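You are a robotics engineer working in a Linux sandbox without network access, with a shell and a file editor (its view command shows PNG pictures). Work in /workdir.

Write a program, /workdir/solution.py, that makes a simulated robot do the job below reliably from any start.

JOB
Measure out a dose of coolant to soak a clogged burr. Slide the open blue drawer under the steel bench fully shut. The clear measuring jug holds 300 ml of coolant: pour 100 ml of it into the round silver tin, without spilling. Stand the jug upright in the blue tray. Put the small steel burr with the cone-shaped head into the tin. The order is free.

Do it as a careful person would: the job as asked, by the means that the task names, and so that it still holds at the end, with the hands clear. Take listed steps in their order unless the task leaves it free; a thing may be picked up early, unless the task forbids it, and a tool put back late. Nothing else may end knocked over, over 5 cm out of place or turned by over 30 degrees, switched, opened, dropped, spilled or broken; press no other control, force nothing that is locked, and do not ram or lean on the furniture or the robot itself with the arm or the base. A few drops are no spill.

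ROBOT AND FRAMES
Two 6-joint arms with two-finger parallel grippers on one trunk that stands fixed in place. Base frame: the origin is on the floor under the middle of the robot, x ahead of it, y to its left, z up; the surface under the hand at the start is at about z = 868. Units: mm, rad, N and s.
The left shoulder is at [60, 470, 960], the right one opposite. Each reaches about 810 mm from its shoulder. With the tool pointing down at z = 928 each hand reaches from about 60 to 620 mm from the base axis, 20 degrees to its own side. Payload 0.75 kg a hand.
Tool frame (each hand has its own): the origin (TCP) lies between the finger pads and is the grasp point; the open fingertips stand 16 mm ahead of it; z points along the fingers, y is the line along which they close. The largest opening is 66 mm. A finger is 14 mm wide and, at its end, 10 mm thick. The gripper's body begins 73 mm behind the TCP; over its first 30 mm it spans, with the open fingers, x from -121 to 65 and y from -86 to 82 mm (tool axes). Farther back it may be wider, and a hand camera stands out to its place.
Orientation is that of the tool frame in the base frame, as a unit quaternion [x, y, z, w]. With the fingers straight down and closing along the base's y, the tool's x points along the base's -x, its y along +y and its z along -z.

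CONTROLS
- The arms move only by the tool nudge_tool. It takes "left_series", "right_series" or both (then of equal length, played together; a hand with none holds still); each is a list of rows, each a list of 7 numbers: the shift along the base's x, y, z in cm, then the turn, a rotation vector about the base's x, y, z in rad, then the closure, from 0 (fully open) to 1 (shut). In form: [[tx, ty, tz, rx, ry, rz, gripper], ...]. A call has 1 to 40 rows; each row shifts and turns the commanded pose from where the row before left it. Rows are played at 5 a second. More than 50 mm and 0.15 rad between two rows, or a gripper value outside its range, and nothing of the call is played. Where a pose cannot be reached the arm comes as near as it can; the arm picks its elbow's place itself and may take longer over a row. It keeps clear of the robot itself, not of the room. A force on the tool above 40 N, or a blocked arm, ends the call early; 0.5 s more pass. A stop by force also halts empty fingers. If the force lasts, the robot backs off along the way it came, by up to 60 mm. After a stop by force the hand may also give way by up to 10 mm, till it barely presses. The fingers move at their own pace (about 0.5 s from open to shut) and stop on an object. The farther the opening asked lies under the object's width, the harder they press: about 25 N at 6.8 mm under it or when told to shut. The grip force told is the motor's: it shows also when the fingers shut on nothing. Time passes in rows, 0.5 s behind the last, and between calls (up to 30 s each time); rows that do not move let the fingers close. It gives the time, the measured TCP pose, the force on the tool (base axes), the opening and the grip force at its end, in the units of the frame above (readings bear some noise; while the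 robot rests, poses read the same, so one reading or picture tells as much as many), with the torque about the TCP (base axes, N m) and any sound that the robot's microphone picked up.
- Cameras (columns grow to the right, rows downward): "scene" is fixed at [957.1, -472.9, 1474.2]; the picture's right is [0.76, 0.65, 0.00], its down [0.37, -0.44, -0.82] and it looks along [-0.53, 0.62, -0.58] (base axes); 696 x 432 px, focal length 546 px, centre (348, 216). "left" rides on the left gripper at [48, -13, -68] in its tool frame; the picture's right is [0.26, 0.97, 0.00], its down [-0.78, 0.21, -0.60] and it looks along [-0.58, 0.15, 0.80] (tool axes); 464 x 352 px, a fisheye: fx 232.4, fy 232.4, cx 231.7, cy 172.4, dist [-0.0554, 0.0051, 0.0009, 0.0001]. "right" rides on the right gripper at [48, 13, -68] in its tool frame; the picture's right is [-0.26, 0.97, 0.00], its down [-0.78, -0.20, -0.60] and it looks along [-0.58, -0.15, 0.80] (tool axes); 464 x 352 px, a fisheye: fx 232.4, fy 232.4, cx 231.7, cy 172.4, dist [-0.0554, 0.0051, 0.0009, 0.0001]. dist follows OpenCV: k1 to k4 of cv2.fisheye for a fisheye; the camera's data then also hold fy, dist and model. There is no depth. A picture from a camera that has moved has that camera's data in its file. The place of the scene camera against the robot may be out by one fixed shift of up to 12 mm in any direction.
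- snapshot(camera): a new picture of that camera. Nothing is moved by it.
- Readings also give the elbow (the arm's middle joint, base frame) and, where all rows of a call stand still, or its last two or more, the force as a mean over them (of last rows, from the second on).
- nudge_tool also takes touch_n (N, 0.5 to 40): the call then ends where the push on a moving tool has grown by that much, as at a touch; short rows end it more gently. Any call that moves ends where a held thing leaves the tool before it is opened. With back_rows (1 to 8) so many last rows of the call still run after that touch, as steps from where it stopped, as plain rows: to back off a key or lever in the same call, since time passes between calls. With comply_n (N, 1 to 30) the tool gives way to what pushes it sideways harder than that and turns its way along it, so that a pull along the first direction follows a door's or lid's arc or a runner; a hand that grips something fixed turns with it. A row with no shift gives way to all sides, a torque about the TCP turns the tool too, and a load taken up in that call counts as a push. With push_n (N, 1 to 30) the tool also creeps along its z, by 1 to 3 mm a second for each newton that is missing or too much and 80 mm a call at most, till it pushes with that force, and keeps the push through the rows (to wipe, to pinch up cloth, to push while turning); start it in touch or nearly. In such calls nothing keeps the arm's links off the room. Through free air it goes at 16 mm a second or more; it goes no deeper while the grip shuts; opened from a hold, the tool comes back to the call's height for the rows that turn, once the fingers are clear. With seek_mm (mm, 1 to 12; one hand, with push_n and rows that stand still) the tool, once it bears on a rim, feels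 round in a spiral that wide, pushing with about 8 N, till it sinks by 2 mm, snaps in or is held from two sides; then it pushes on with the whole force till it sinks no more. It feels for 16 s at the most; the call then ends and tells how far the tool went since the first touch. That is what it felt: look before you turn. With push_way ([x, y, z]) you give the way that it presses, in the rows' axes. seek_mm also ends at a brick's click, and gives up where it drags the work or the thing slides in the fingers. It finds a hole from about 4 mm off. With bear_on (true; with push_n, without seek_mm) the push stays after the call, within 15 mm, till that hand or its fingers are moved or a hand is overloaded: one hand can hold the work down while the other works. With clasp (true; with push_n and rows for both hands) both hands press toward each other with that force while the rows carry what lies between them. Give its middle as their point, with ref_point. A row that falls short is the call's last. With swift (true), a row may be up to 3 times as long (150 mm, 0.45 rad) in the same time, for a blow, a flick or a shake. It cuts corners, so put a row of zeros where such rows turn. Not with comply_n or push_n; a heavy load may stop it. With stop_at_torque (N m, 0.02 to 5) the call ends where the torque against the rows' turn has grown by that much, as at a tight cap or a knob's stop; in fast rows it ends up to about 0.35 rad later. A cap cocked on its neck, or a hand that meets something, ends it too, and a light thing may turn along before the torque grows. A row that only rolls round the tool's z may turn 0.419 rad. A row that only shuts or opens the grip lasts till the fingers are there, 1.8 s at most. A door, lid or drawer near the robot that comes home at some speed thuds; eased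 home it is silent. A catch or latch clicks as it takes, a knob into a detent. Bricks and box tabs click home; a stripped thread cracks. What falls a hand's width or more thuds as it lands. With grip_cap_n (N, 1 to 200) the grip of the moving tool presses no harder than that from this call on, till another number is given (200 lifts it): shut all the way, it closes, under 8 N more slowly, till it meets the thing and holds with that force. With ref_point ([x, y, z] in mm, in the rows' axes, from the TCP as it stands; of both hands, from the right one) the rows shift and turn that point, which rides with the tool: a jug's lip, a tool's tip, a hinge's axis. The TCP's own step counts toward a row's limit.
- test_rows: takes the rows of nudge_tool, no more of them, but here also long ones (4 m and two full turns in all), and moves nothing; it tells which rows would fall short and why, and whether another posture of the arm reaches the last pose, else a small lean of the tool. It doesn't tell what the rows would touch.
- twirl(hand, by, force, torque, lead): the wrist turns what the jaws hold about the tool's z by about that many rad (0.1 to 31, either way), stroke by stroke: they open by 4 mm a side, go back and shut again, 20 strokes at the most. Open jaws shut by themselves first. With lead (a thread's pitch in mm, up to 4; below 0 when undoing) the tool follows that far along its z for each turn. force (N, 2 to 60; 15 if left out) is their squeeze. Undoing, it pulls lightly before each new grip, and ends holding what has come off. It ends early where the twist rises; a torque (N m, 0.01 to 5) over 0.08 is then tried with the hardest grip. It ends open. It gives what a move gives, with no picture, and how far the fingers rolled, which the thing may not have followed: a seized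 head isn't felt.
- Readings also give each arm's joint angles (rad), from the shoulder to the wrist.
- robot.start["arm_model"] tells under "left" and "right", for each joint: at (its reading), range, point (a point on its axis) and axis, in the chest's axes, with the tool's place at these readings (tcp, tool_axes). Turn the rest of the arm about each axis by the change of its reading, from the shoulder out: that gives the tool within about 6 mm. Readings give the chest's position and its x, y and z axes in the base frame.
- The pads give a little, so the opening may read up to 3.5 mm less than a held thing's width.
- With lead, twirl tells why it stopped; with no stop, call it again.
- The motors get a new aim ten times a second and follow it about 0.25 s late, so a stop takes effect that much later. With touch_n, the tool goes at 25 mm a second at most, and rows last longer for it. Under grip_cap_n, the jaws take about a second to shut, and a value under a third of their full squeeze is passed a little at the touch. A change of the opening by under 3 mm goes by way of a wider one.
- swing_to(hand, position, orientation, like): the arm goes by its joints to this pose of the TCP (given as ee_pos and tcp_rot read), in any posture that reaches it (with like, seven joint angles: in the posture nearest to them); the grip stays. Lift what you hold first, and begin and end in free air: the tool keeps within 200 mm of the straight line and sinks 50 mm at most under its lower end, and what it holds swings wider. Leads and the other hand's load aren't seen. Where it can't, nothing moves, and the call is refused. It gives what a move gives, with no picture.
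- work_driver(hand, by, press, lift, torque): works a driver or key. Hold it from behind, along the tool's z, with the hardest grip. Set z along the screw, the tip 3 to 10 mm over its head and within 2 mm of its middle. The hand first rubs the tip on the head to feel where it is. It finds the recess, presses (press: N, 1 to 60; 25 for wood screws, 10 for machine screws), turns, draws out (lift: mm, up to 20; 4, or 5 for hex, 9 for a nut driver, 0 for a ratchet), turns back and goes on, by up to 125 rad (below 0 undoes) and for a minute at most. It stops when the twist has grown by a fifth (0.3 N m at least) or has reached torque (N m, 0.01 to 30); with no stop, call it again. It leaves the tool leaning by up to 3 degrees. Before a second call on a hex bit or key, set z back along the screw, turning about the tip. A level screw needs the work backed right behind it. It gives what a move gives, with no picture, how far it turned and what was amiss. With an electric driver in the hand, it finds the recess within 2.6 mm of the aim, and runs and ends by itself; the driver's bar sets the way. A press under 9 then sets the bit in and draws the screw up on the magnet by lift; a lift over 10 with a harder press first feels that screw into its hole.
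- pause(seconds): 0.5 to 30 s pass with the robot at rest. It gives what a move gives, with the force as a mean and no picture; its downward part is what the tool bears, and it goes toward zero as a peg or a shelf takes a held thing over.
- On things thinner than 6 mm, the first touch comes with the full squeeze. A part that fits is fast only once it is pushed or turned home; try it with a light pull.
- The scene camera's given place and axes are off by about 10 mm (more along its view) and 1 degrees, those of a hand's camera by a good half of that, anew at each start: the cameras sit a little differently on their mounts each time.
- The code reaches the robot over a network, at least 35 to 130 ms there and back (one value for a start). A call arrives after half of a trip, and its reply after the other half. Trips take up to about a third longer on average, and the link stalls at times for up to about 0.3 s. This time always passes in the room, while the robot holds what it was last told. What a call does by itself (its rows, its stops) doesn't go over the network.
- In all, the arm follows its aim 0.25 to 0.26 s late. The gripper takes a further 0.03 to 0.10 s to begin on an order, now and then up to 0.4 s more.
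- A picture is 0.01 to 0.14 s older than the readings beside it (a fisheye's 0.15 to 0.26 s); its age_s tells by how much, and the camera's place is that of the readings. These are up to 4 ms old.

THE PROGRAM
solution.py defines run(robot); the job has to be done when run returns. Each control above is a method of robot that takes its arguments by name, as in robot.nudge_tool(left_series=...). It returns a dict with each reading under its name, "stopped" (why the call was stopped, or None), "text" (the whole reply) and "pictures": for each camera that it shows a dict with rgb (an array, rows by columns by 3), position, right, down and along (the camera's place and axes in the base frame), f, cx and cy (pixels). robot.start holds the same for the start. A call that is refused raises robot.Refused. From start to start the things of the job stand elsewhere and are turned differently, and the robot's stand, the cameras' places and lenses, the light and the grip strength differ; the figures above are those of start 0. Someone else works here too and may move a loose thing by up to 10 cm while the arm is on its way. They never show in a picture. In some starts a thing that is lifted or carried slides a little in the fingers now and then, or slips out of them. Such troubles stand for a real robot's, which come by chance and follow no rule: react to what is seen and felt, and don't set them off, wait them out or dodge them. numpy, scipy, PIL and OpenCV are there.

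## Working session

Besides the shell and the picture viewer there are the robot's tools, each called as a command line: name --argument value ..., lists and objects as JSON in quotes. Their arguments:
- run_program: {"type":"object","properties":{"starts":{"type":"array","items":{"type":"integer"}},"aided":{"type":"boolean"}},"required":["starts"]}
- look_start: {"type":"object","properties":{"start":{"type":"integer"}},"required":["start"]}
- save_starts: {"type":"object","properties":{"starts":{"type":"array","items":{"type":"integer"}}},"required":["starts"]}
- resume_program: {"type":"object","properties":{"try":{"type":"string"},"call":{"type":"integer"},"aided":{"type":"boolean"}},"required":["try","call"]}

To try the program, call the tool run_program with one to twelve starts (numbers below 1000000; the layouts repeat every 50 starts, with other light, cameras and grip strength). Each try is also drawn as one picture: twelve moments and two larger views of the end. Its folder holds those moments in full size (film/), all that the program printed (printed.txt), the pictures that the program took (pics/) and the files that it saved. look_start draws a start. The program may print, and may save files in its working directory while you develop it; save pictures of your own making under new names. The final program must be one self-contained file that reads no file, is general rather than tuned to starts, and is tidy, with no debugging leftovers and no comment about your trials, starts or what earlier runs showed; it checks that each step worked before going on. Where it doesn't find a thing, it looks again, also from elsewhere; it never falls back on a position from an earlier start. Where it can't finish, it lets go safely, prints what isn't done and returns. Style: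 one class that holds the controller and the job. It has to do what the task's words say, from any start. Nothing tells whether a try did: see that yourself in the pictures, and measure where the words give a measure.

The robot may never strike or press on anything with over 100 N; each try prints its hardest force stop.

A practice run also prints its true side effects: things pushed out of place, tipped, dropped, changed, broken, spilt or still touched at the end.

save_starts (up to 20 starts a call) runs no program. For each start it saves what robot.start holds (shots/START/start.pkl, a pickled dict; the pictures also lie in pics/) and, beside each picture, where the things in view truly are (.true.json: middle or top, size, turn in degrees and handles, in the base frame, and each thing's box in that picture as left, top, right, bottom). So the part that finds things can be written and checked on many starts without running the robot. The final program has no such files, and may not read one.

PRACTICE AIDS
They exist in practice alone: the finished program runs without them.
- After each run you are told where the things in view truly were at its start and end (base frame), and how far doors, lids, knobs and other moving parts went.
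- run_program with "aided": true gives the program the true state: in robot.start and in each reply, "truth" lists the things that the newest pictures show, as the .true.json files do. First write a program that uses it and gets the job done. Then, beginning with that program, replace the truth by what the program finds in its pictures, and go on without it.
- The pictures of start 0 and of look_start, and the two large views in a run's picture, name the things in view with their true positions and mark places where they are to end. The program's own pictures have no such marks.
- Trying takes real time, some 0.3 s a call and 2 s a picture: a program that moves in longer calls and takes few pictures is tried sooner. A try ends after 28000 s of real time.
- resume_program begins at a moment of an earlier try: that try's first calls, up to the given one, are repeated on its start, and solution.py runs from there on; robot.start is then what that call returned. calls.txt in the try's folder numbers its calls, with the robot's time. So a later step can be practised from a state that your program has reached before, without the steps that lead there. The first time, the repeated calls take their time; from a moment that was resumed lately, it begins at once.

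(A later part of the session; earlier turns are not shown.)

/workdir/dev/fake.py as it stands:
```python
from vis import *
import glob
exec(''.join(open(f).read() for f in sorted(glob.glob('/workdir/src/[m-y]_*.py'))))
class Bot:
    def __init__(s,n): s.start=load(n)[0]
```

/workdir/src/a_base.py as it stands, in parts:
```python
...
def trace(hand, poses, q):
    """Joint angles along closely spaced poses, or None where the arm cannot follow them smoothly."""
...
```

```bash
cd /workdir
cat > dev/tr.sh <<'E'
#!/bin/sh
# usage: tr.sh run  -> compact jug trace
awk '/> pour_dose/{p=1} p' /workdir/runs/$1/trace.txt | grep -v '< spot\|< move\|< set_grip\|< reach\|< tip\|< release\|< locate_tray\|< locate \|< carry\|< stand_for' | sed 's/slid d=//; s/-> //; s/see_hold  */sh /; s/\. / /g; s/\.\]/]/g; s/\.0,/,/g; s/\.0\]/]/g; s/  */ /g; s/([^(]*yaw\(-*[0-9]*\) tilt\([0-9.]*\)) w=/y\1 t\2 w=/' | cut -c1-${2:-200}
E
chmod +x dev/tr.sh; dev/tr.sh 023_start10
```

```text
 75 130.7 > pour_dose []
 78 133.8 locate jug [-1.1 -1.8 0 ] 0 tin [-0.5 -0.7 0 ] tray [5 1] 1 off [ 0.1 0.1 0.1 -0.2 1.1 1 ] [ 0.5 0.3 0.2 -0.9 -0.4 -1.3]
 78 133.8 < best_grip [right] [right,grip[(3, 17)]] 
 79 139.2 > take_jug [right,grip[(3, 17)]]
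 81 143.6 < last_look [right] ([610 6 877] yaw12 tilt1.8) 
 87 154.6 < sh [] False sc=0.00 [0 0 0] r=[0 0 0] est [625 6 950] y12 t0.1 w=9.1 b=13.8* q3=48 F=[-4.7, -4.4, 1.4] TRUE [626, 3, 953] y14.0 t1 f879.0
 87 154.6 < take_jug None sc=0.00 [0 0 0] r=[0 0 0] est [625 6 950] y12 t0.1 w=9.1 b=13.8* q3=48 F=[-4.7, -4.4, 1.4] TRUE [626, 3, 953] y14.0 t1 f879.0
 87 154.6 > stand_for [right]
 88 155.4 > carry [([ 517 -242 879] yaw-94 tilt0.0)]
 89 158.3 < sh [] False sc=0.00 [0 0 0] r=[0 0 0] est [645 27 993] y11 t11.4 w=4.3 b=14.0* q3=48 F=[10.2, 7.8, -5.9] TRUE [650, 41, 993] y23.0 t14 f898.0
 92 182.8 < sh [] False sc=0.00 [0 0 0] r=[0 0 0] est [ 537 -276 992] y-94 t10.6 w=3.1 b=11.9* q3=48 F=[14, 11.2, -2.7] TRUE [553, -283, 986] y-82.0 t13 f895.0
 92 182.8 > put_jug [([ 517 -242 879] yaw-94 tilt0.0)]
 99 198.1 < put_jug None TRUE [535, -269, 952] y-81.0 t0 f880.0
102 204.8 locate jug [-2.6 5.5 0 ] 1 tin [-0.6 0.2 0 ] tray [5 1] 1 off [ 0.1 0 0.1 -0.2 1.1 0.8] [ 0.5 0.4 -0.1 -1 -0.3 -0.9]
102 204.8 < best_grip [right] [right,grip[(0, 0)]] 
103 205.8 > take_jug [right,grip[(0, 0)]]
106 211.8 < last_look [right] ([ 530 -250 879] yaw-80 tilt0.9) 
111 218.1 < sh [] True sc=0.58 [ 5.1 -0.3 0.3] r=[ 0 -0.3 -0.2] est [ 531 -251 949] y-80 t0.5 w=21.9 b=10.9 q3=73 F=[8, -1.7, 5.4] TRUE [531, -257, 953] y-81.0 t0 f880.0
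111 218.1 < take_jug None sc=0.58 [ 5.1 -0.3 0.3] r=[ 0 -0.3 -0.2] est [ 531 -251 949] y-80 t0.5 w=21.9 b=10.9 q3=73 F=[8, -1.7, 5.4] TRUE [531, -257, 953] y-81.0 t0 f880.0
112 219.2 > carry [([ 457 -218 880] yaw-83 tilt0.0)]
114 221.1 < sh [] True sc=0.69 [ 2.5 -0.9 0.9] r=[-0.1 2.9 0.3] est [ 532 -250 985] y-80 t2.4 w=21.8 b=10.9 q3=70 F=[2.5, 0.3, -13.6] TRUE [532, -254, 987] y-81.0 t3 f910.0
116 222.6 < sh [] False sc=0.68 [ 2.5 -0.9 0.9] r=[-0.1 2.9 0.3] est [ 532 -243 984] y-80 t1.0 w=21.8 b=10.9 q3=71 F=[2.6, 0.8, -0.5] TRUE [532, -247, 987] y-81.0 t0 f914.0
118 225.7 < sh [] False sc=0.69 [ 2.5 -0.9 0.9] r=[-0.1 2.9 0.3] est [ 460 -228 988] y-83 t1.0 w=21.5 b=9.0 q3=96 F=[18.1, -1.6, -5.8] TRUE [459, -232, 989] y-84.0 t1 f916.0
121 230.7 < gauge [([ 429 -100 878] yaw-0 tilt0.2)] 0.00 sc=0.69 [ 2.5 -0.9 0.9] r=[-0.1 2.9 0.3] est [ 458 -227 988] y-83 t1.1 w=22.0 b=8.9 q3=96 F=[15, 0.2, -7.6] TRUE [459, -232, 989] y-84.0 t1 f91
121 230.7 > instalments [1.83,0.14,([ 429 -100 878] yaw-0 tilt0.2)]
124 236.1 < sh [] False sc=0.77 [ 2.5 -0.9 0.9] r=[-0.1 2.9 0.3] est [ 456 -221 1006] y-86 t43.8 w=22.0 b=8.9 q3=79 F=[5.4, 2.4, -1.6] TRUE [456, -225, 1010] y-87.0 t45 f892.0
125 236.1 < gauge [([ 429 -100 878] yaw-0 tilt0.2)] 0.00 sc=0.77 [ 2.5 -0.9 0.9] r=[-0.1 2.9 0.3] est [ 456 -221 1006] y-86 t43.8 w=22.0 b=8.9 q3=79 F=[5.4, 2.4, -1.6] TRUE [456, -225, 1010] y-88.0 t4
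131 246.4 < gauge [([ 429 -100 878] yaw-0 tilt0.2)] 0.00 sc=0.77 [ 2.5 -0.9 0.9] r=[-0.1 2.9 0.3] est [ 455 -215 1011] y-88 t50.0 w=21.4 b=9.1 q3=76 F=[16.9, 9.9, 0.9] TRUE [455, -219, 1015] y-90.0 t5
132 246.4 < sh [] False sc=0.79 [ 2.5 -0.9 0.9] r=[-0.1 2.9 0.3] est [ 455 -215 1011] y-88 t50.0 w=21.4 b=9.1 q3=76 F=[16.9, 9.9, 0.9] TRUE [455, -219, 1015] y-90.0 t51 f895.0
133 246.4 < gauge [([ 429 -100 878] yaw-0 tilt0.2)] 0.00 sc=0.79 [ 2.5 -0.9 0.9] r=[-0.1 2.9 0.3] est [ 455 -215 1011] y-88 t50.0 w=21.4 b=9.1 q3=76 F=[16.9, 9.9, 0.9] TRUE [455, -219, 1015] y-90.0 t5
139 256.3 < gauge [([ 429 -100 878] yaw-0 tilt0.2)] 0.00 sc=0.79 [ 2.5 -0.9 0.9] r=[-0.1 2.9 0.3] est [ 454 -214 1009] y-89 t52.3 w=21.7 b=9.1 q3=75 F=[17.2, 9.9, 1.9] TRUE [454, -217, 1013] y-90.0 t5
140 256.3 < sh [] False sc=0.80 [ 2.5 -0.9 0.9] r=[-0.1 2.9 0.3] est [ 454 -214 1009] y-89 t52.3 w=21.7 b=9.1 q3=75 F=[17.2, 9.9, 1.9] TRUE [454, -217, 1013] y-90.0 t53 f893.0
141 256.3 < gauge [([ 429 -100 878] yaw-0 tilt0.2)] 0.00 sc=0.80 [ 2.5 -0.9 0.9] r=[-0.1 2.9 0.3] est [ 454 -214 1009] y-89 t52.3 w=21.7 b=9.1 q3=75 F=[17.2, 9.9, 1.9] TRUE [454, -217, 1013] y-90.0 t5
147 266.2 < gauge [([ 429 -100 878] yaw-0 tilt0.2)] 27.81 sc=0.80 [ 2.5 -0.9 0.9] r=[-0.1 2.9 0.3] est [ 454 -211 1009] y-90 t54.5 w=21.6 b=9.2 q3=74 F=[11.9, 8, -2.4] TRUE [453, -214, 1014] y-91.0 t5
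148 266.2 < sh [] False sc=0.81 [ 2.5 -0.9 0.9] r=[-0.1 2.9 0.3] est [ 454 -211 1009] y-90 t54.5 w=21.6 b=9.2 q3=74 F=[11.9, 8, -2.4] TRUE [453, -214, 1014] y-91.0 t55 f894.0
149 266.2 < gauge [([ 429 -100 878] yaw-0 tilt0.2)] 27.56 sc=0.81 [ 2.5 -0.9 0.9] r=[-0.1 2.9 0.3] est [ 454 -211 1009] y-90 t54.5 w=21.6 b=9.2 q3=74 F=[11.9, 8, -2.4] TRUE [453, -214, 1014] y-91.0 t5
155 275.9 < gauge [([ 429 -100 878] yaw-0 tilt0.2)] 77.91 sc=0.81 [ 2.5 -0.9 0.9] r=[-0.1 2.9 0.3] est [ 452 -208 1010] y-91 t56.8 w=21.8 b=9.2 q3=73 F=[17.8, 11.1, 2] TRUE [452, -211, 1014] y-92.0 t5
156 275.9 < sh [] False sc=0.81 [ 2.5 -0.9 0.9] r=[-0.1 2.9 0.3] est [ 452 -208 1010] y-91 t56.8 w=21.8 b=9.2 q3=73 F=[17.8, 11.1, 2] TRUE [452, -211, 1014] y-92.0 t58 f894.0
157 275.9 < gauge [([ 429 -100 878] yaw-0 tilt0.2)] 76.98 sc=0.81 [ 2.5 -0.9 0.9] r=[-0.1 2.9 0.3] est [ 452 -208 1010] y-91 t56.8 w=21.8 b=9.2 q3=73 F=[17.8, 11.1, 2] TRUE [452, -211, 1014] y-92.0 t5
165 285.6 < gauge [([ 429 -100 878] yaw-0 tilt0.2)] 95.96 sc=0.81 [ 2.5 -0.9 0.9] r=[-0.1 2.9 0.3] est [ 453 -208 1009] y-91 t57.6 w=21.8 b=9.3 q3=72 F=[16.5, 10.7, 3.1] TRUE [452, -211, 1013] y-93.0 
166 285.6 < sh [] False sc=0.82 [ 2.5 -0.9 0.9] r=[-0.1 2.9 0.3] est [ 453 -208 1009] y-91 t57.6 w=21.8 b=9.3 q3=72 F=[16.5, 10.7, 3.1] TRUE [452, -211, 1013] y-93.0 t58 f894.0
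169 285.6 < gauge [([ 429 -100 878] yaw-0 tilt0.2)] 96.53 sc=0.82 [ 2.5 -0.9 0.9] r=[-0.1 2.9 0.3] est [ 453 -208 1009] y-91 t57.6 w=21.8 b=9.3 q3=72 F=[16.5, 10.7, 3.1] TRUE [452, -211, 1013] y-93.0 
177 295.7 < gauge [([ 429 -100 878] yaw-0 tilt0.2)] 102.90 sc=0.82 [ 2.5 -0.9 0.9] r=[-0.1 2.9 0.3] est [ 454 -208 1009] y-91 t57.4 w=21.8 b=9.3 q3=72 F=[16.2, 11.9, 2.7] TRUE [453, -211, 1013] y-93.0
178 295.7 < sh [] False sc=0.80 [ 2.5 -0.9 0.9] r=[-0.1 2.9 0.3] est [ 454 -208 1009] y-91 t57.4 w=21.8 b=9.3 q3=72 F=[16.2, 11.9, 2.7] TRUE [453, -211, 1013] y-93.0 t58 f893.0
179 301.8 < instalments None 
179 301.8 < pour_dose None 
179 301.8 > stow_jug []
179 301.8 > stand_for [left]
180 306.4 > carry [([454 70 880] yaw-168 tilt0.0)]
182 309.7 < sh [] True sc=0.73 [ 1.6 -0.6 3.4] r=[ 0.1 6 -0.1] est [ 457 -231 1026] y-83 t2.6 w=21.8 b=8.4 q3=92 F=[4.5, 1.4, -9.3] TRUE [458, -234, 1027] y-84.0 t4 f948.0
184 311.2 < sh [] False sc=0.68 [ 1.6 -0.6 3.4] r=[ 0.1 6 -0.1] est [ 457 -225 1029] y-83 t0.5 w=21.8 b=8.4 q3=93 F=[0.7, 0.4, 1.9] TRUE [457, -228, 1030] y-84.0 t1 f955.0
186 312.9 < sh [] False sc=0.66 [ 1.6 -0.6 3.4] r=[ 0.1 6 -0.1] est [ 479 -192 1030] y-88 t0.6 w=21.8 b=8.8 q3=91 F=[-14.4, -2.9, -4.1] TRUE [479, -196, 1031] y-89.0 t1 f956.0
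188 314.5 < sh [] False sc=0.68 [ 1.6 -0.6 3.4] r=[ 0.1 6 -0.1] est [ 502 -157 1031] y-93 t0.6 w=21.8 b=9.2 q3=90 F=[-13.7, -4.4, -5] TRUE [503, -162, 1031] y-95.0 t1 f957.0
190 316.1 < sh [] False sc=0.82 [ 1.6 -0.6 3.4] r=[ 0.1 6 -0.1] est [ 522 -122 1030] y-99 t0.8 w=21.8 b=9.6 q3=88 F=[-14.9, -5.8, -4.4] TRUE [523, -127, 1031] y-100.0 t1 f957.0
192 317.7 < sh [] False sc=0.78 [ 1.6 -0.6 3.4] r=[ 0.1 6 -0.1] est [ 540 -90 1029] y-105 t0.5 w=21.8 b=10.0 q3=86 F=[-15.8, -7.6, -6.8] TRUE [542, -95, 1030] y-107.0 t1 f956.0
194 319.3 < sh [] False sc=0.75 [ 1.6 -0.6 3.4] r=[ 0.1 6 -0.1] est [ 548 -71 1029] y-109 t0.4 w=21.8 b=10.3 q3=85 F=[-15, -7.6, -4.3] TRUE [549, -76, 1030] y-111.0 t1 f955.0
196 321.7 < sh [] True sc=0.70 [ 1.2 -0.6 3.7] r=[ 0.3 9.4 -0.1] est [546 -70 981] y-109 t3.0 w=21.7 b=10.4 q3=89 F=[1.5, -0.5, 3.5] TRUE [548, -76, 980] y-110.0 t4 f902.0
198 323.5 < sh [] False sc=0.66 [ 1.2 -0.6 3.7] r=[ 0.3 9.4 -0.1] est [550 -65 984] y-109 t0.5 w=21.7 b=10.5 q3=90 F=[2, 0.4, 2.8] TRUE [551, -70, 984] y-111.0 t1 f910.0
200 326.0 < sh [] False sc=0.68 [ 1.2 -0.6 3.7] r=[ 0.3 9.4 -0.1] est [567 -13 984] y-121 t0.5 w=21.7 b=11.1 q3=86 F=[-13.1, -10.1, -1.9] TRUE [569, -19, 984] y-122.0 t1 f909.0
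202 328.8 < sh [] False sc=0.75 [ 1.2 -0.6 3.7] r=[ 0.3 9.4 -0.1] est [ 565 -12 1030] y-121 t0.6 w=21.7 b=11.0 q3=82 F=[1.8, 1.9, -12.1] TRUE [567, -17, 1030] y-122.0 t1 f957.0
204 332.6 < sh [] False sc=0.72 [ 1.2 -0.6 3.7] r=[ 0.3 9.4 -0.1] est [ 568 20 1032] y-130 t1.0 w=21.7 b=11.4 q3=79 F=[-11.1, -10.6, -2.6] TRUE [569, 16, 1034] y-131.0 t1 f959.0
206 338.3 < sh [] False sc=0.75 [ 1.2 -0.6 3.7] r=[ 0.3 9.4 -0.1] est [ 553 48 1031] y-140 t0.9 w=21.7 b=11.6 q3=76 F=[-11.5, -17.1, -6] TRUE [552, 46, 1032] y-140.0 t1 f958.0
208 341.8 < sh [] False sc=0.73 [ 1.2 -0.6 3.7] r=[ 0.3 9.4 -0.1] est [ 542 58 1029] y-144 t0.6 w=21.7 b=11.7 q3=74 F=[-10.6, -16.6, -4.9] TRUE [541, 56, 1030] y-144.0 t1 f956.0
210 344.6 < sh [] False sc=0.70 [ 1.2 -0.6 3.7] r=[ 0.3 9.4 -0.1] est [540 58 984] y-144 t0.4 w=21.7 b=11.8 q3=78 F=[0.3, 1.8, 3.2] TRUE [539, 56, 983] y-144.0 t0 f910.0
212 350.9 < sh [] False sc=0.68 [ 1.2 -0.6 3.7] r=[ 0.3 9.4 -0.1] est [443 67 985] y-168 t0.5 w=21.7 b=11.6 q3=69 F=[-5.5, -20.2, -4.4] TRUE [442, 67, 983] y-168.0 t0 f910.0
212 350.9 > put_jug [([454 70 880] yaw-168 tilt0.0)]
224 364.6 < put_jug None TRUE [443, 68, 952] y-168.0 t0 f880.0
227 374.1 locate jug [-3.9 -1.5 0 ] 0 tin [-1.6 0.9 0 ] tray [5 1] 1 off [ 0.1 -0.1 0.3 -0.4 1.1 1.2] [ 0.7 0.4 -0.1 -1 -0.4 -0.9]
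232 379.2 < tray_from_scene [] ([550 380 880] yaw150 tilt0.0) 
232 379.2 tray jug [-3.9 -1.5 0 ] 0 tin [-1.6 0.9 0 ] tray [15 -9] 1 off [ 0.1 -0.1 0.3 -0.4 1.1 1.2] [ 0.7 0.4 -0.1 -1 -0.4 -0.9]
232 379.2 < jug_in_tray [] False 
235 384.4 locate jug [-2.7 -0.5 0 ] 0 tin [-1.8 0.7 0 ] tray [15 -9] 1 off [ 0.1 -0 0.2 -0.6 1.1 1.6] [ 0.7 0.3 0 -1 -0.4 -1 ]
235 384.4 < best_grip [left] [left,grip[(0, 0)]] 
236 385.4 > take_jug [left,grip[(0, 0)]]
240 391.9 < last_look [left] ([458 75 881] yaw-168 tilt0.3) 
245 398.0 < sh [] True sc=0.58 [-0.9 -0.3 -1.6] r=[ 0.1 -1.2 0.5] est [451 74 953] y-168 t1.2 w=21.6 b=10.2 q3=83 F=[-4.8, 8.5, 2.8] TRUE [454, 71, 952] y-168.0 t0 f880.0
245 398.0 < take_jug None sc=0.58 [-0.9 -0.3 -1.6] r=[ 0.1 -1.2 0.5] est [451 74 953] y-168 t1.2 w=21.6 b=10.2 q3=83 F=[-4.8, 8.5, 2.8] TRUE [454, 71, 952] y-168.0 t0 f880.0
245 398.0 > carry [([560 370 884] yaw140 tilt0.0)]
247 401.0 < sh [] True sc=0.65 [-2.3 -1.1 -1.6] r=[-0.1 0.5 0.3] est [450 73 988] y-168 t1.1 w=21.6 b=10.1 q3=80 F=[0.6, -1.9, -13] TRUE [454, 70, 986] y-169.0 t2 f909.0
249 402.3 < sh [] False sc=0.62 [-2.3 -1.1 -1.6] r=[-0.1 0.5 0.3] est [454 73 988] y-168 t0.6 w=21.6 b=10.2 q3=80 F=[0.7, -1.8, 2.6] TRUE [457, 71, 986] y-169.0 t1 f912.0
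252 418.5 < sh [] False sc=0.50 [-2.3 -1.1 -1.6] r=[-0.1 0.5 0.3] est [528 183 986] y131 t0.2 w=21.6 b=8.2 q3=113 F=[15, -7.2, -7.4] TRUE [534, 180, 985] y131.0 t1 f911.0
254 421.3 < sh [] False sc=0.68 [-2.3 -1.1 -1.6] r=[-0.1 0.5 0.3] est [ 528 186 1031] y131 t0.4 w=21.6 b=8.0 q3=108 F=[3.5, -0.8, -12.1] TRUE [534, 183, 1030] y131.0 t1 f955.0
256 423.2 < sh [] False sc=0.63 [-2.3 -1.1 -1.6] r=[-0.1 0.5 0.3] est [ 528 223 1030] y130 t0.4 w=21.6 b=7.7 q3=110 F=[14.5, -5.1, -5.2] TRUE [533, 220, 1029] y129.0 t1 f955.0
258 424.8 < sh [] False sc=0.66 [-2.3 -1.1 -1.6] r=[-0.1 0.5 0.3] est [ 532 260 1030] y130 t0.1 w=21.6 b=7.4 q3=111 F=[14.5, -3.5, -7.1] TRUE [537, 258, 1029] y130.0 t1 f955.0
260 426.3 < sh [] False sc=0.56 [-2.3 -1.1 -1.6] r=[-0.1 0.5 0.3] est [ 537 300 1030] y132 t0.2 w=21.6 b=7.3 q3=112 F=[16.6, -2.1, -3.7] TRUE [543, 298, 1029] y132.0 t1 f955.0
262 428.1 < sh [] False sc=0.52 [-2.3 -1.1 -1.6] r=[-0.1 0.5 0.3] est [ 544 341 1031] y136 t0.3 w=21.6 b=7.2 q3=113 F=[17.3, 1.1, -3.7] TRUE [550, 339, 1030] y136.0 t1 f956.0
264 429.8 < sh [] False sc=0.47 [-2.3 -1.1 -1.6] r=[-0.1 0.5 0.3] est [ 550 377 1030] y140 t0.3 w=21.6 b=7.1 q3=113 F=[12.8, 1.9, -1.4] TRUE [556, 375, 1029] y140.0 t1 f954.0
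265 429.8 < tray_from_scene [] ([570 380 880] yaw147 tilt0.0) 
265 429.8 > put_jug [([560 370 884] yaw140 tilt0.0)]
277 445.5 < put_jug None TRUE [560, 378, 956] y141.0 t0 f884.0
280 452.8 locate jug [-4 3 0] 1 tin [-1.9 0.7 0 ] tray [15 -9] 1 off [ 0.1 -0.1 0.3 -0.6 1.1 1.7] [ 0.7 0.3 0 -1 -0.4 -1 ]
285 456.2 < tray_from_scene [] ([560 370 880] yaw150 tilt0.0) 
285 456.2 tray jug [-4 3 0] 1 tin [-1.9 0.7 0 ] tray [-5 1] 1 off [ 0.1 -0.1 0.3 -0.6 1.1 1.7] [ 0.7 0.3 0 -1 -0.4 -1 ]
285 456.2 < jug_in_tray [] True 
285 456.2 < stow_jug None 
285 456.2 > let_go []
289 463.8 < let_go None 
```

View /workdir/runs/023_start9/film.png

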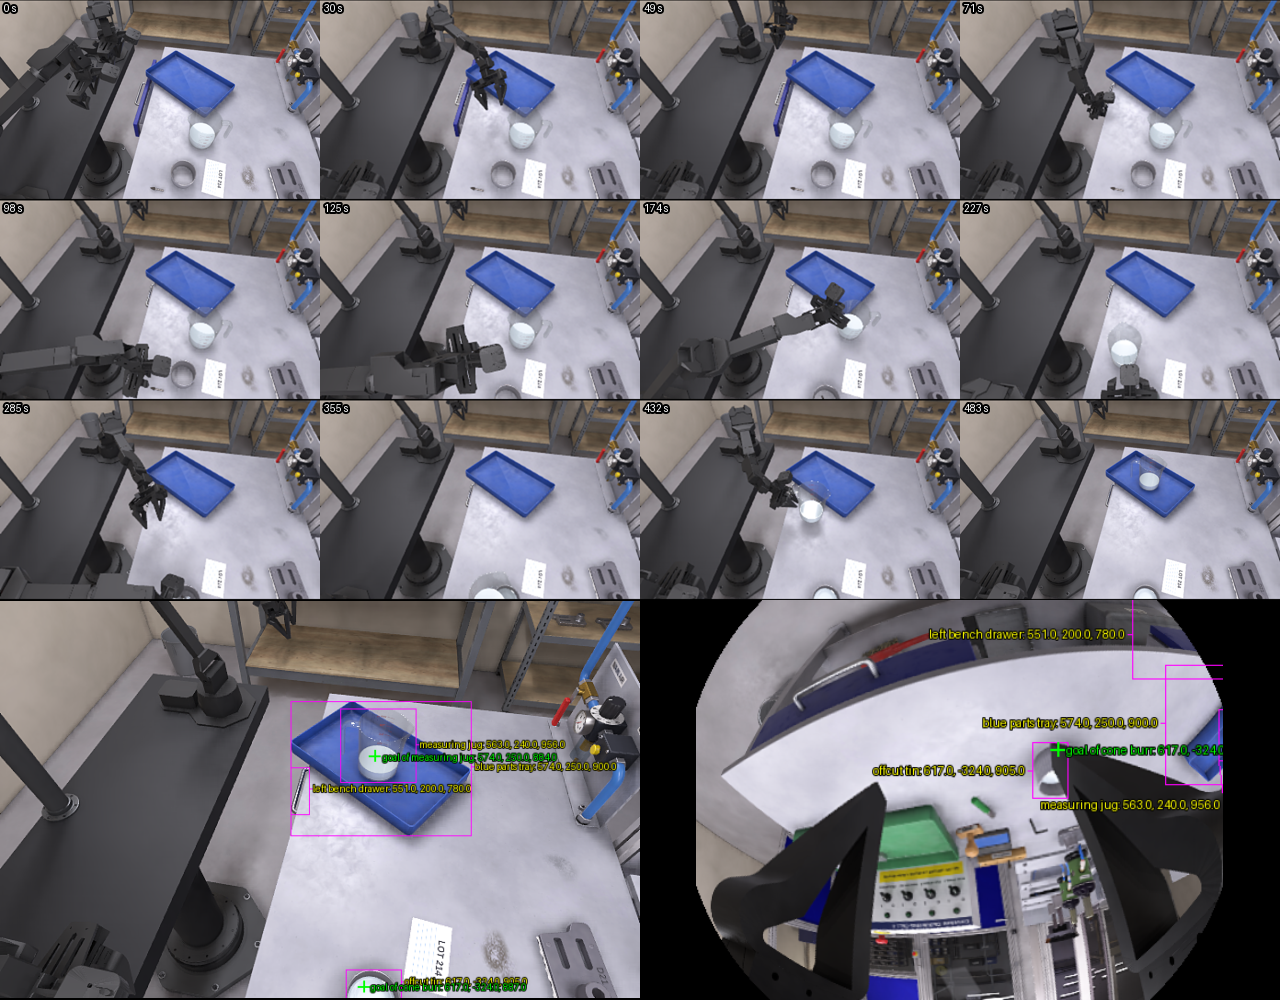

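```bash
cd /workdir && wc -l src/*.py && cat src/r_job.py src/z_run.py
```

```text
  218 src/a_base.py
   38 src/b_shapes.py
  107 src/c_vision.py
  173 src/d_outlines.py
  111 src/e_find.py
   79 src/f_grips.py
  203 src/m_motion.py
  158 src/n_looking.py
  164 src/o_drawer_burr.py
  352 src/p_jug.py
   38 src/r_job.py
    4 src/z_run.py
 1645 total

    # ------------------------------------------------------------ the whole job

    def recover(self):
        """Take up the arms where they stand after some trouble, and stand the jug down if it is held."""
        for hand in HANDS:
            self.resync(hand)
        if self.hold:
            self.stand_down()
        self.troubled = False

    def let_go(self):
        """Let go of whatever is still held, low over the bench, and take both hands out of the way."""
        if self.hold:
            self.stand_down()
        for hand in HANDS:
            self.set_grip(hand, 66)
            self.park(hand)

    def attempt(self, task, step, times):
        """Try a step till it has worked; tell whether it has."""
        for _ in range(times):
            try:
                if self.troubled:
                    self.recover()
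                step()
                return True
            except (RuntimeError, self.robot.Refused) as trouble:
                print(f"Trouble in trying to {task}: {trouble}")
                self.troubled = True
        return False

    def work(self):
        steps = [("find the things", self.survey, 3), ("shut the drawer", self.shut_drawer, 3),
                 ("put the burr into the tin", self.put_burr, 3), ("pour the dose", self.pour_dose, 7),
                 ("stand the jug in the tray", self.stow_jug, 7), ("clear the hands", self.let_go, 3)]
        undone = [task for task, step, times in steps if not self.attempt(task, step, times)]
        print("Not done: " + "; ".join(undone) if undone else f"Done; the tin holds about {self.poured:.0f} ml.")


def run(robot):
    Job(robot).work()
```

```bash
cd /workdir && cat src/a_base.py src/m_motion.py
```

```text
"""Shut the drawer, put the burr into the tin, pour 100 ml of coolant, stand the jug in the tray."""
from collections import namedtuple
from itertools import groupby, islice, product

import cv2
import numpy as np
from scipy.spatial.distance import cdist
from scipy.spatial.transform import Rotation

rad = np.radians
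UP = np.array([0.0, 0.0, 1.0])
HANDS = ("left", "right")
OTHER = {"left": "right", "right": "left"}
BENCH = 880.0
DRAWER_TOP = 835
TIN_BORE, TIN_DEPTH = 41.5, 47.7
TRAY_FLOOR = 4.0
FULL, DOSE = 300.0, 100.0
LIFT, OVER = 28.0, 72.0     # how high the jug is carried beside the things, and over them
STRIP = 190.0               # how far from the bench's edge the jug is best kept, short of the things farther back
JUG_WEIGHT = 4.0            # in N, full
PLATE = (175.0, 835.0)      # front edge and top of the plate that the arms stand on


# ---------------------------------------------------------------- rotations

def turn(vector):
    return cv2.Rodrigues(np.asarray(vector, float))[0]


def turn_of(matrix):
    return Rotation.from_matrix(matrix).as_rotvec()


def about_y(a):
    c, s = np.cos(a), np.sin(a)
    return np.array([[c, 0, s], [0, 1, 0], [-s, 0, c]])


def about_z(a):
    c, s = np.cos(a), np.sin(a)
    return np.array([[c, -s, 0], [s, c, 0], [0, 0, 1]])


def heading(a):
    return np.array([np.cos(a), np.sin(a), 0.0])


def bearing(v):
    return np.arctan2(v[1], v[0])


def wrap(a):
    return (a + np.pi) % (2 * np.pi) - np.pi


def unit(v):
    return v / (np.linalg.norm(v, axis=-1, keepdims=True) + 1e-9)


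def tool_axes(azimuth, lean, roll=0.0):
    """Tool frame whose fingers lean from straight down toward an azimuth."""
    return about_z(azimuth) @ about_y(np.pi - lean) @ about_z(roll)


def compose(a, b):
    """The pose b, given in the frame of the pose a, in the base frame. A pose is (position, axes)."""
    return a[0] + a[1] @ b[0], a[1] @ b[1]


def invert(a):
    return -a[0] @ a[1], a[1].T


def shifted(pose, by):
    return pose[0] + by, pose[1]


def blend(a, b, t):
    """The pose at the share t of the way between two poses."""
    return a[0] + (b[0] - a[0]) * t, turn(turn_of(b[1] @ a[1].T) * t) @ a[1]


# ---------------------------------------------------------------- the arms

SHOULDER = {"left": np.array([60.0, 470.0, 960.0]), "right": np.array([60.0, -470.0, 960.0])}
SENSE = {"left": -1, "right": 1}
UPPER_ARM = np.array([59.6, 0.0, 300.0])
FOREARM, HAND = 300.0, 199.8
LOW = rad([-80, -70, 24, -150, 9, -170])        # the working range, inside the joints' own
HIGH = rad([110, 66, 150, 150, 122, 170])
STRETCHED = rad(56)         # the elbow, below which an arm cannot carry the jug freely
JAMMING = rad(48)           # the elbow, below which the joints' friction reads as a large force
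BURDEN = 12.3               # the most that a shoulder is asked to lift, in N m
OFFSET_SPREAD = rad([1.3, 1.3, 1.5, 2.5, 1.8, 2.5])
TILT_NOISE = {"tin": rad(2.5), "jug": rad(1.5)}
SLOT = {"left": slice(0, 6), "right": slice(6, 12), "tin": slice(12, 14), "jug": slice(14, 16)}


def chain(hand, q):
    """Joint axes, a point on each of them, and the tool's pose."""
    s = SENSE[hand]
    waist = about_z(s * q[0])
    upper = waist @ about_y(q[1])
    fore = upper @ about_y(q[2])
    rolled = fore @ about_z(s * q[3])
    axes = rolled @ about_y(q[4]) @ about_z(s * q[5])
    elbow = SHOULDER[hand] + upper @ UPPER_ARM
    wrist = elbow + FOREARM * fore[:, 2]
    lines = np.array([s * UP, waist[:, 1], waist[:, 1], s * fore[:, 2], rolled[:, 1], s * axes[:, 2]])
    points = np.array([SHOULDER[hand], SHOULDER[hand], elbow, wrist, wrist, wrist])
    return lines, points, (wrist + HAND * axes[:, 2], axes)


def forward(hand, q):
    return chain(hand, q)[2]


def inverse(hand, pose):
    """Joint angles for a pose, with the elbow up and the wrist bent down; None if there are none."""
    position, axes = pose
    s = SENSE[hand]
    w = position - HAND * axes[:, 2] - SHOULDER[hand]
    upper, kink = np.linalg.norm(UPPER_ARM), np.arctan2(UPPER_ARM[0], UPPER_ARM[2])
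    cosine = (w @ w - upper ** 2 - FOREARM ** 2) / (2 * upper * FOREARM)
    if abs(cosine) > 1:
        return None
    bend, waist = np.arccos(cosine), bearing(w)
    lift = (np.arctan2(np.hypot(w[0], w[1]), w[2]) - kink
            - np.arctan2(FOREARM * np.sin(bend), upper + FOREARM * cosine))
    m = (about_z(waist) @ about_y(lift + bend + kink)).T @ axes
    q = np.array([s * waist, lift, bend + kink, s * np.arctan2(m[1, 2], m[0, 2]),
                  np.arccos(np.clip(m[2, 2], -1, 1)), s * np.arctan2(m[2, 1], -m[2, 0])])
    return q if leeway(q) > 0 else None


def leeway(q):
    """The least angle that any joint has left, a stretched elbow's counting less; -1 for a pose out of reach."""
    if q is None:
        return -1.0
    elbow = np.interp(q[2], [LOW[2], STRETCHED, rad(80), HIGH[2]], [0, 0.08, 0.3, 1.5])
    return min(elbow, *(q - LOW), *(HIGH - q))


def hoisted(hand, q, height):
    """Joint angles with the tool about so much higher and turned as before, shoulder and elbow both lifting it."""
    if q is None:
        return None
    _, points, tool = chain(hand, q)
    lift = np.array([0, 1, 0.4, 0, 0, 0]) * height / (np.linalg.norm(points[3] - points[0]) + 110)
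    return inverse(hand, shifted(tool, chain(hand, q - lift)[1][3] - points[3]))


def stairs(path):
    """A path on which a stretched arm's shoulder and elbow lift together and then lower together, step by step.

    Sliding against each other there, their friction would read as a force that stops the arm.
    """
    def jams(k):
        return min(path[k - 1][2], path[k][2]) < JAMMING and np.prod((path[k] - path[k - 1])[1:3]) <= 0

    steps = [path[0]]
    for jammed, run in groupby(range(1, len(path)), jams):
        run = np.array([steps[-1], *(path[k] for k in run)])
        size = np.max(np.abs(run[-1] - run[0])[1:3] / rad([5, 9]))
        if not jammed or size < 0.3:
            steps += list(run[1:])
            continue
        for share in np.linspace(0, len(run) - 1, int(size) + 2)[1:]:
            end = np.array([np.interp(share, np.arange(len(run)), column) for column in run.T])
            top = (steps[-1] + end) / 2
            top[1:3] = np.minimum(steps[-1], end)[1:3] - rad([0.8, 1.8])
            steps += [top, end]
    return steps


def trace(hand, poses, q):
    """Joint angles along closely spaced poses, or None where the arm cannot follow them smoothly."""
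    path = []
    for pose in poses:
        before, q = q, inverse(hand, pose)
        if q is None or np.abs(q - before).max() > 0.7:
            return None
        path.append(q)
    return path


def joint_line(a, b):
    return list(np.linspace(a, b, int(np.abs(b - a).max() / 0.08) + 2)[1:])


def straight(a, b, step=20.0, twist=0.12):
    count = int(max(np.linalg.norm(b[0] - a[0]) / step, np.linalg.norm(turn_of(b[1] @ a[1].T)) / twist)) + 1
    return [blend(a, b, k / count) for k in range(1, count + 1)]


def wrist_of(tool):
    return tool[0] - HAND * tool[1][:, 2]


def swung(hand, tool, out, waist, yaw):
    """A pose of the tool with the wrist farther out, the arm turned at its waist and the hand about the wrist."""
    arm, axes = wrist_of(tool) - SHOULDER[hand], about_z(waist + yaw) @ tool[1]
    return SHOULDER[hand] + about_z(waist) @ (arm + out * heading(bearing(arm))) + HAND * axes[:, 2], axes


def swing(hand, start, goal, bulge=0, lead=0):
    """Poses of the tool, all as high and as tilted as the goal, that swing round from the start's place to it."""
    def polar(tool):
        arm = wrist_of(tool) - SHOULDER[hand]
        return np.array([np.hypot(arm[0], arm[1]), bearing(arm), wrap(bearing(tool[1][:, 2]) - bearing(arm))])

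    back, t = polar(start) - polar(goal), np.linspace(1, 0, 200)[:, None]
    steps = back * t + np.array([4 * bulge, 0, lead * back[2]]) * t * (1 - t)
    poses = [swung(hand, goal, *step) for step in steps]
    ends = np.array([[position, position + 60 * axes[:, 2]] for position, axes in poses])
    gone = np.r_[0, np.linalg.norm(np.diff(ends, axis=0), axis=2).max(axis=1).cumsum() + 1e-6 * np.arange(1, 200)]
    return [poses[k] for k in np.searchsorted(gone, np.linspace(0, gone[-1], int(gone[-1] / 20) + 2))]


class Job:
    """The controller of the two arms and their cameras, and the steps of the job."""

    def __init__(self, robot):
        self.robot = robot
        self.state = dict(robot.start)
        self.offset = {h: np.zeros(6) for h in HANDS}       # how far the joints stand from their readings
        self.doubt = np.diag([*OFFSET_SPREAD, *OFFSET_SPREAD, *[300.0] * 4]) ** 2
        self.grip = dict.fromkeys(HANDS, 0.0)
        self.aim = {h: self.joints(h) for h in HANDS}       # where the joints are meant to be
        self.sent = {h: self.pose(h) for h in HANDS}        # the pose last commanded
        self.bias = {h: np.zeros(6) for h in HANDS}         # learnt remainder of the joints' lag
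        self.way = {h: np.zeros(6) for h in HANDS}          # direction in which each joint last moved
        self.hold = None                                    # how the jug is held, while it is
        self.mount = dict.fromkeys(HANDS)                   # error of a hand camera's given place
        self.camera = {h: compose(invert(self.pose(h)), (view["eye"], view["axes"].T))
                       for h in HANDS for view in [make_view(robot.start["pictures"][h])]}
        self.where = {"bench": (np.array([280.0, 0, BENCH]), np.eye(3))}
        self.turns = 0                                      # evidence for each turn of the jug
        self.scene_shift = np.zeros(3)                      # how far off the fixed camera sees the tray
        self.troubled = False                               # whether a step has broken off
        self.pushed = False                                 # whether the drawer has been pushed to a stop
        self.poured = 0.0
        self.peak = 56.0                                    # a tilt in degrees at which nothing runs yet

    # ------------------------------------------------------------ moving the soft arms

    def call(self, control, **arguments):
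        reply = getattr(self.robot, control)(**arguments)
        self.state.update(reply)
        return reply

    def joints(self, hand):
        return np.delete(self.state[hand + "_joint angles"], 2) + self.offset[hand]

    def pose(self, hand):
        q = self.joints(hand)
        read = np.array(self.state[hand + "_ee_pos"], float), Rotation.from_quat(self.state[hand + "_tcp_rot"]).as_matrix()
        return compose(forward(hand, q), compose(invert(forward(hand, q - self.offset[hand])), read))

    def width(self, hand):
        return self.state[hand + "_grip_width"]

    def holds_jug(self, hand):
        return self.hold is not None and self.hold.hand == hand

    def lag(self, hand, q, way):
        """How far each joint's command has to lead, against its offset, its friction and the weight of a load."""
        lines, points, tool = chain(hand, q)
        reach = np.linalg.norm((points[3] - points[0])[:2]) / 500
        friction = rad([0.15, 0.25 + 0.9 * reach, 0.5, 0.3, 0.35, 0.1])
        sag = rad([0, -1.4 * reach, 0, 0, 0, 0])
        if self.holds_jug(hand):
            jug = compose(tool, self.hold.held)
            torque = np.sum(np.cross(jug[0] + 40 * jug[1][:, 2] - points, -self.hold.weight * UP) * lines, axis=1)
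            sag = sag - torque / 1000 / [100, 200, 130, 25, 30, 15]
            friction[1] += abs(torque[1]) / 1000 / 350
        return sag + friction * way - self.offset[hand]

    def play(self, hand, poses):
        """Send commanded poses as rows; tell why the arm did not get there, if it did not."""
        rows = []
        for pose in poses:
            for step in straight(self.sent[hand], pose, 45, 0.14):
                shift, twist = step[0] - self.sent[hand][0], turn_of(step[1] @ self.sent[hand][1].T)
                rows.append([*(shift / 10).tolist(), *twist.tolist(), self.grip[hand]])
                self.sent[hand] = step
        for first in range(0, len(rows), 40):
            reply = self.call("nudge_tool", **{hand + "_series": rows[first:first + 40]})
            if reply["stopped"] or "out of reach" in reply["text"]:
                return reply["stopped"] or "out of reach"
        return None

    def follow(self, hand, path, speed=100.0, learn=True):
        """Lead the joints through a list of angles, at a speed of the tool in mm/s."""
        knots = np.array(stairs([self.aim[hand], *path]))
        poses = [forward(hand, q) for q in knots]
        length = np.cumsum([0] + [max(np.linalg.norm(b[0] - a[0]), 220 * np.abs(v - u).max(), 1e-3)
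                                  for a, b, u, v in zip(poses, poses[1:], knots, knots[1:])])
        t = np.linspace(0, 1, int(length[-1] / (0.2 * speed) * 1.25) + 2)
        eased = length[-1] * (t - 0.1 * np.sin(2 * np.pi * t))
        dense = np.array([np.interp(eased, length, column) for column in knots.T]).T
        way, commands = self.way[hand], []
        for last, q in zip([self.joints(hand), *dense[1:]], dense[1:]):
            way = np.clip(way + (q - last) / rad(0.2), -1, 1)
            if q[2] < JAMMING:
                way[1:3] = np.sign(way[1] + way[2] / 2)
            commands.append(forward(hand, q + self.bias[hand] + self.lag(hand, q, way)))
        stopped = self.play(hand, commands)
        self.aim[hand], self.way[hand] = knots[-1], way
        if stopped:
            self.resync(hand)
        elif learn:
            miss = np.clip(knots[-1] - self.joints(hand), -0.03, 0.03)
            if knots[-1][2] < JAMMING:
                miss[1:3] = miss[1] + miss[2] / 2, 0
            self.bias[hand] = self.bias[hand] + miss
        return stopped

    def reach(self, hand, goal, speed):
        """Go a short way by the joints, going on after the stops that mere friction brings on a stretched arm."""
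        for _ in range(4):
            if not self.follow(hand, joint_line(self.aim[hand], goal), speed) or self.aim[hand][2] > STRETCHED:
                return

    def settle(self, hand, tolerance=2.0, rounds=4):
        """Work off what the joints still lack of their aim."""
        for _ in range(rounds if self.aim[hand][2] > JAMMING else 0):
            (position, axes), (wanted, wanted_axes) = self.pose(hand), forward(hand, self.aim[hand])
            if max(np.linalg.norm(position - wanted), 120 * np.linalg.norm(turn_of(axes @ wanted_axes.T))) < tolerance:
                return
            self.follow(hand, [self.aim[hand]])

    def resync(self, hand):
        """Put the robot's commanded pose in step with ours, where the arm now stands."""
        self.aim[hand], self.bias[hand], self.way[hand] = self.joints(hand), np.zeros(6), np.zeros(6)
        command = self.aim[hand] + self.lag(hand, self.aim[hand], self.way[hand])
        self.sent[hand] = position, axes = forward(hand, command)
        self.call("swing_to", hand=hand, position=position.tolist(),
                  orientation=Rotation.from_matrix(axes).as_quat().tolist(), like=np.insert(command, 2, 0).tolist())

    def move(self, hand, pose, speed=100.0, learn=True):
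        """Move the tool along a straight line."""
        path = trace(hand, straight(forward(hand, self.aim[hand]), pose), self.aim[hand])
        if path is None:
            raise RuntimeError("a pose is out of the arm's reach")
        return self.follow(hand, path, speed, learn)

    def feel(self, hand, way, farthest, behind, speed):
        """Go on by short steps till the tool stays so far behind its aim; tell whether it has met something so."""
        start, origin = forward(hand, self.aim[hand]), self.pose(hand)[0]
        for gone in range(4, farthest, 4):
            if self.move(hand, shifted(start, gone * way), speed, learn=False):
                return True
            if gone - (self.pose(hand)[0] - origin) @ way > behind:
                return True
        return False

    def ease_off(self, hand):
        """Take the place where the arm has come to rest as its aim, so that it presses no longer."""
        self.aim[hand], self.way[hand] = self.joints(hand), np.zeros(6)
        self.follow(hand, [self.aim[hand]], learn=False)

    def set_grip(self, hand, opening):
        self.grip[hand] = float(np.clip(1 - opening / 66, 0, 1))
        self.play(hand, [self.sent[hand]] * 2)

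    # ------------------------------------------------------------ finding a free way

    def balls(self, hand, q, opening=None):
        balls = arm_balls(hand, q, self.width(hand) if opening is None else opening)
        if not self.holds_jug(hand):
            return balls
        return np.vstack([balls, placed(JUG_BALLS, compose(forward(hand, q), self.hold.held))])

    def room(self, balls, ignore=()):
        """The least gap between these balls and the things or the furniture."""
        return min(gap(balls, balls[:, 0] - PLATE[0], balls[:, 2] - PLATE[1]),
                   *(gap_to(balls, name, pose) for name, pose in self.where.items() if name not in ignore))

    def clearance(self, hand, q, ignore=(), opening=None, other=None):
        """The least gap that an arm leaves to the things, the furniture and the other arm."""
        balls = self.balls(hand, q, opening)
        ignore = (*ignore, "jug") if self.hold else ignore
        other = self.balls(OTHER[hand], self.aim[OTHER[hand]] if other is None else other)
        return min(self.room(balls, ignore), (cdist(balls[:, :3], other[:, :3]) - balls[:, 3:] - other[:, 3]).min() - 25)

    def route(self, hand, goal):
        """A free path of the joints to a goal, over the things if need be; None if there is none."""
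        start = self.aim[hand]
        least = min(30, self.clearance(hand, start) - 4, self.clearance(hand, goal) - 4)

        def free(a, b):
            return b is not None and all(self.clearance(hand, q) > least for q in joint_line(a, b))

        def raised(q, rise):
            (position, axes), outward = forward(hand, q), heading(SENSE[hand] * q[0])
            lifts = [hoisted(hand, q, rise), *(inverse(hand, (position + rise * way, axes))
                                               for way in (UP, UP - outward, UP / 2 - axes[:, 2]))]
            return next((lift for lift in (*lifts, q - [0, rise / 500, 0, 0, 0, 0]) if free(q, lift)), q)

        for rise in (0, 40, 90, 150, 220):
            a, b = raised(start, rise), raised(goal, rise)
            if free(a, b):
                return joint_line(start, a) + joint_line(a, b) + joint_line(b, goal)
        return None

    def travel(self, hand, goal):
        """Go to these joint angles through free air."""
        patience = 8
        while patience > 0 and goal is not None:
            path = self.route(hand, goal)
            if path is None:
                break
            if not self.follow(hand, path, 200):
                return
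            patience -= 1 if self.aim[hand][2] < STRETCHED else 3
        raise RuntimeError(f"the {hand} arm found no free way")

    def park(self, hand):
        self.travel(hand, inverse(hand, (SHOULDER[hand] + [250, SENSE[hand] * 20, 170], tool_axes(0, rad(20)))))
```

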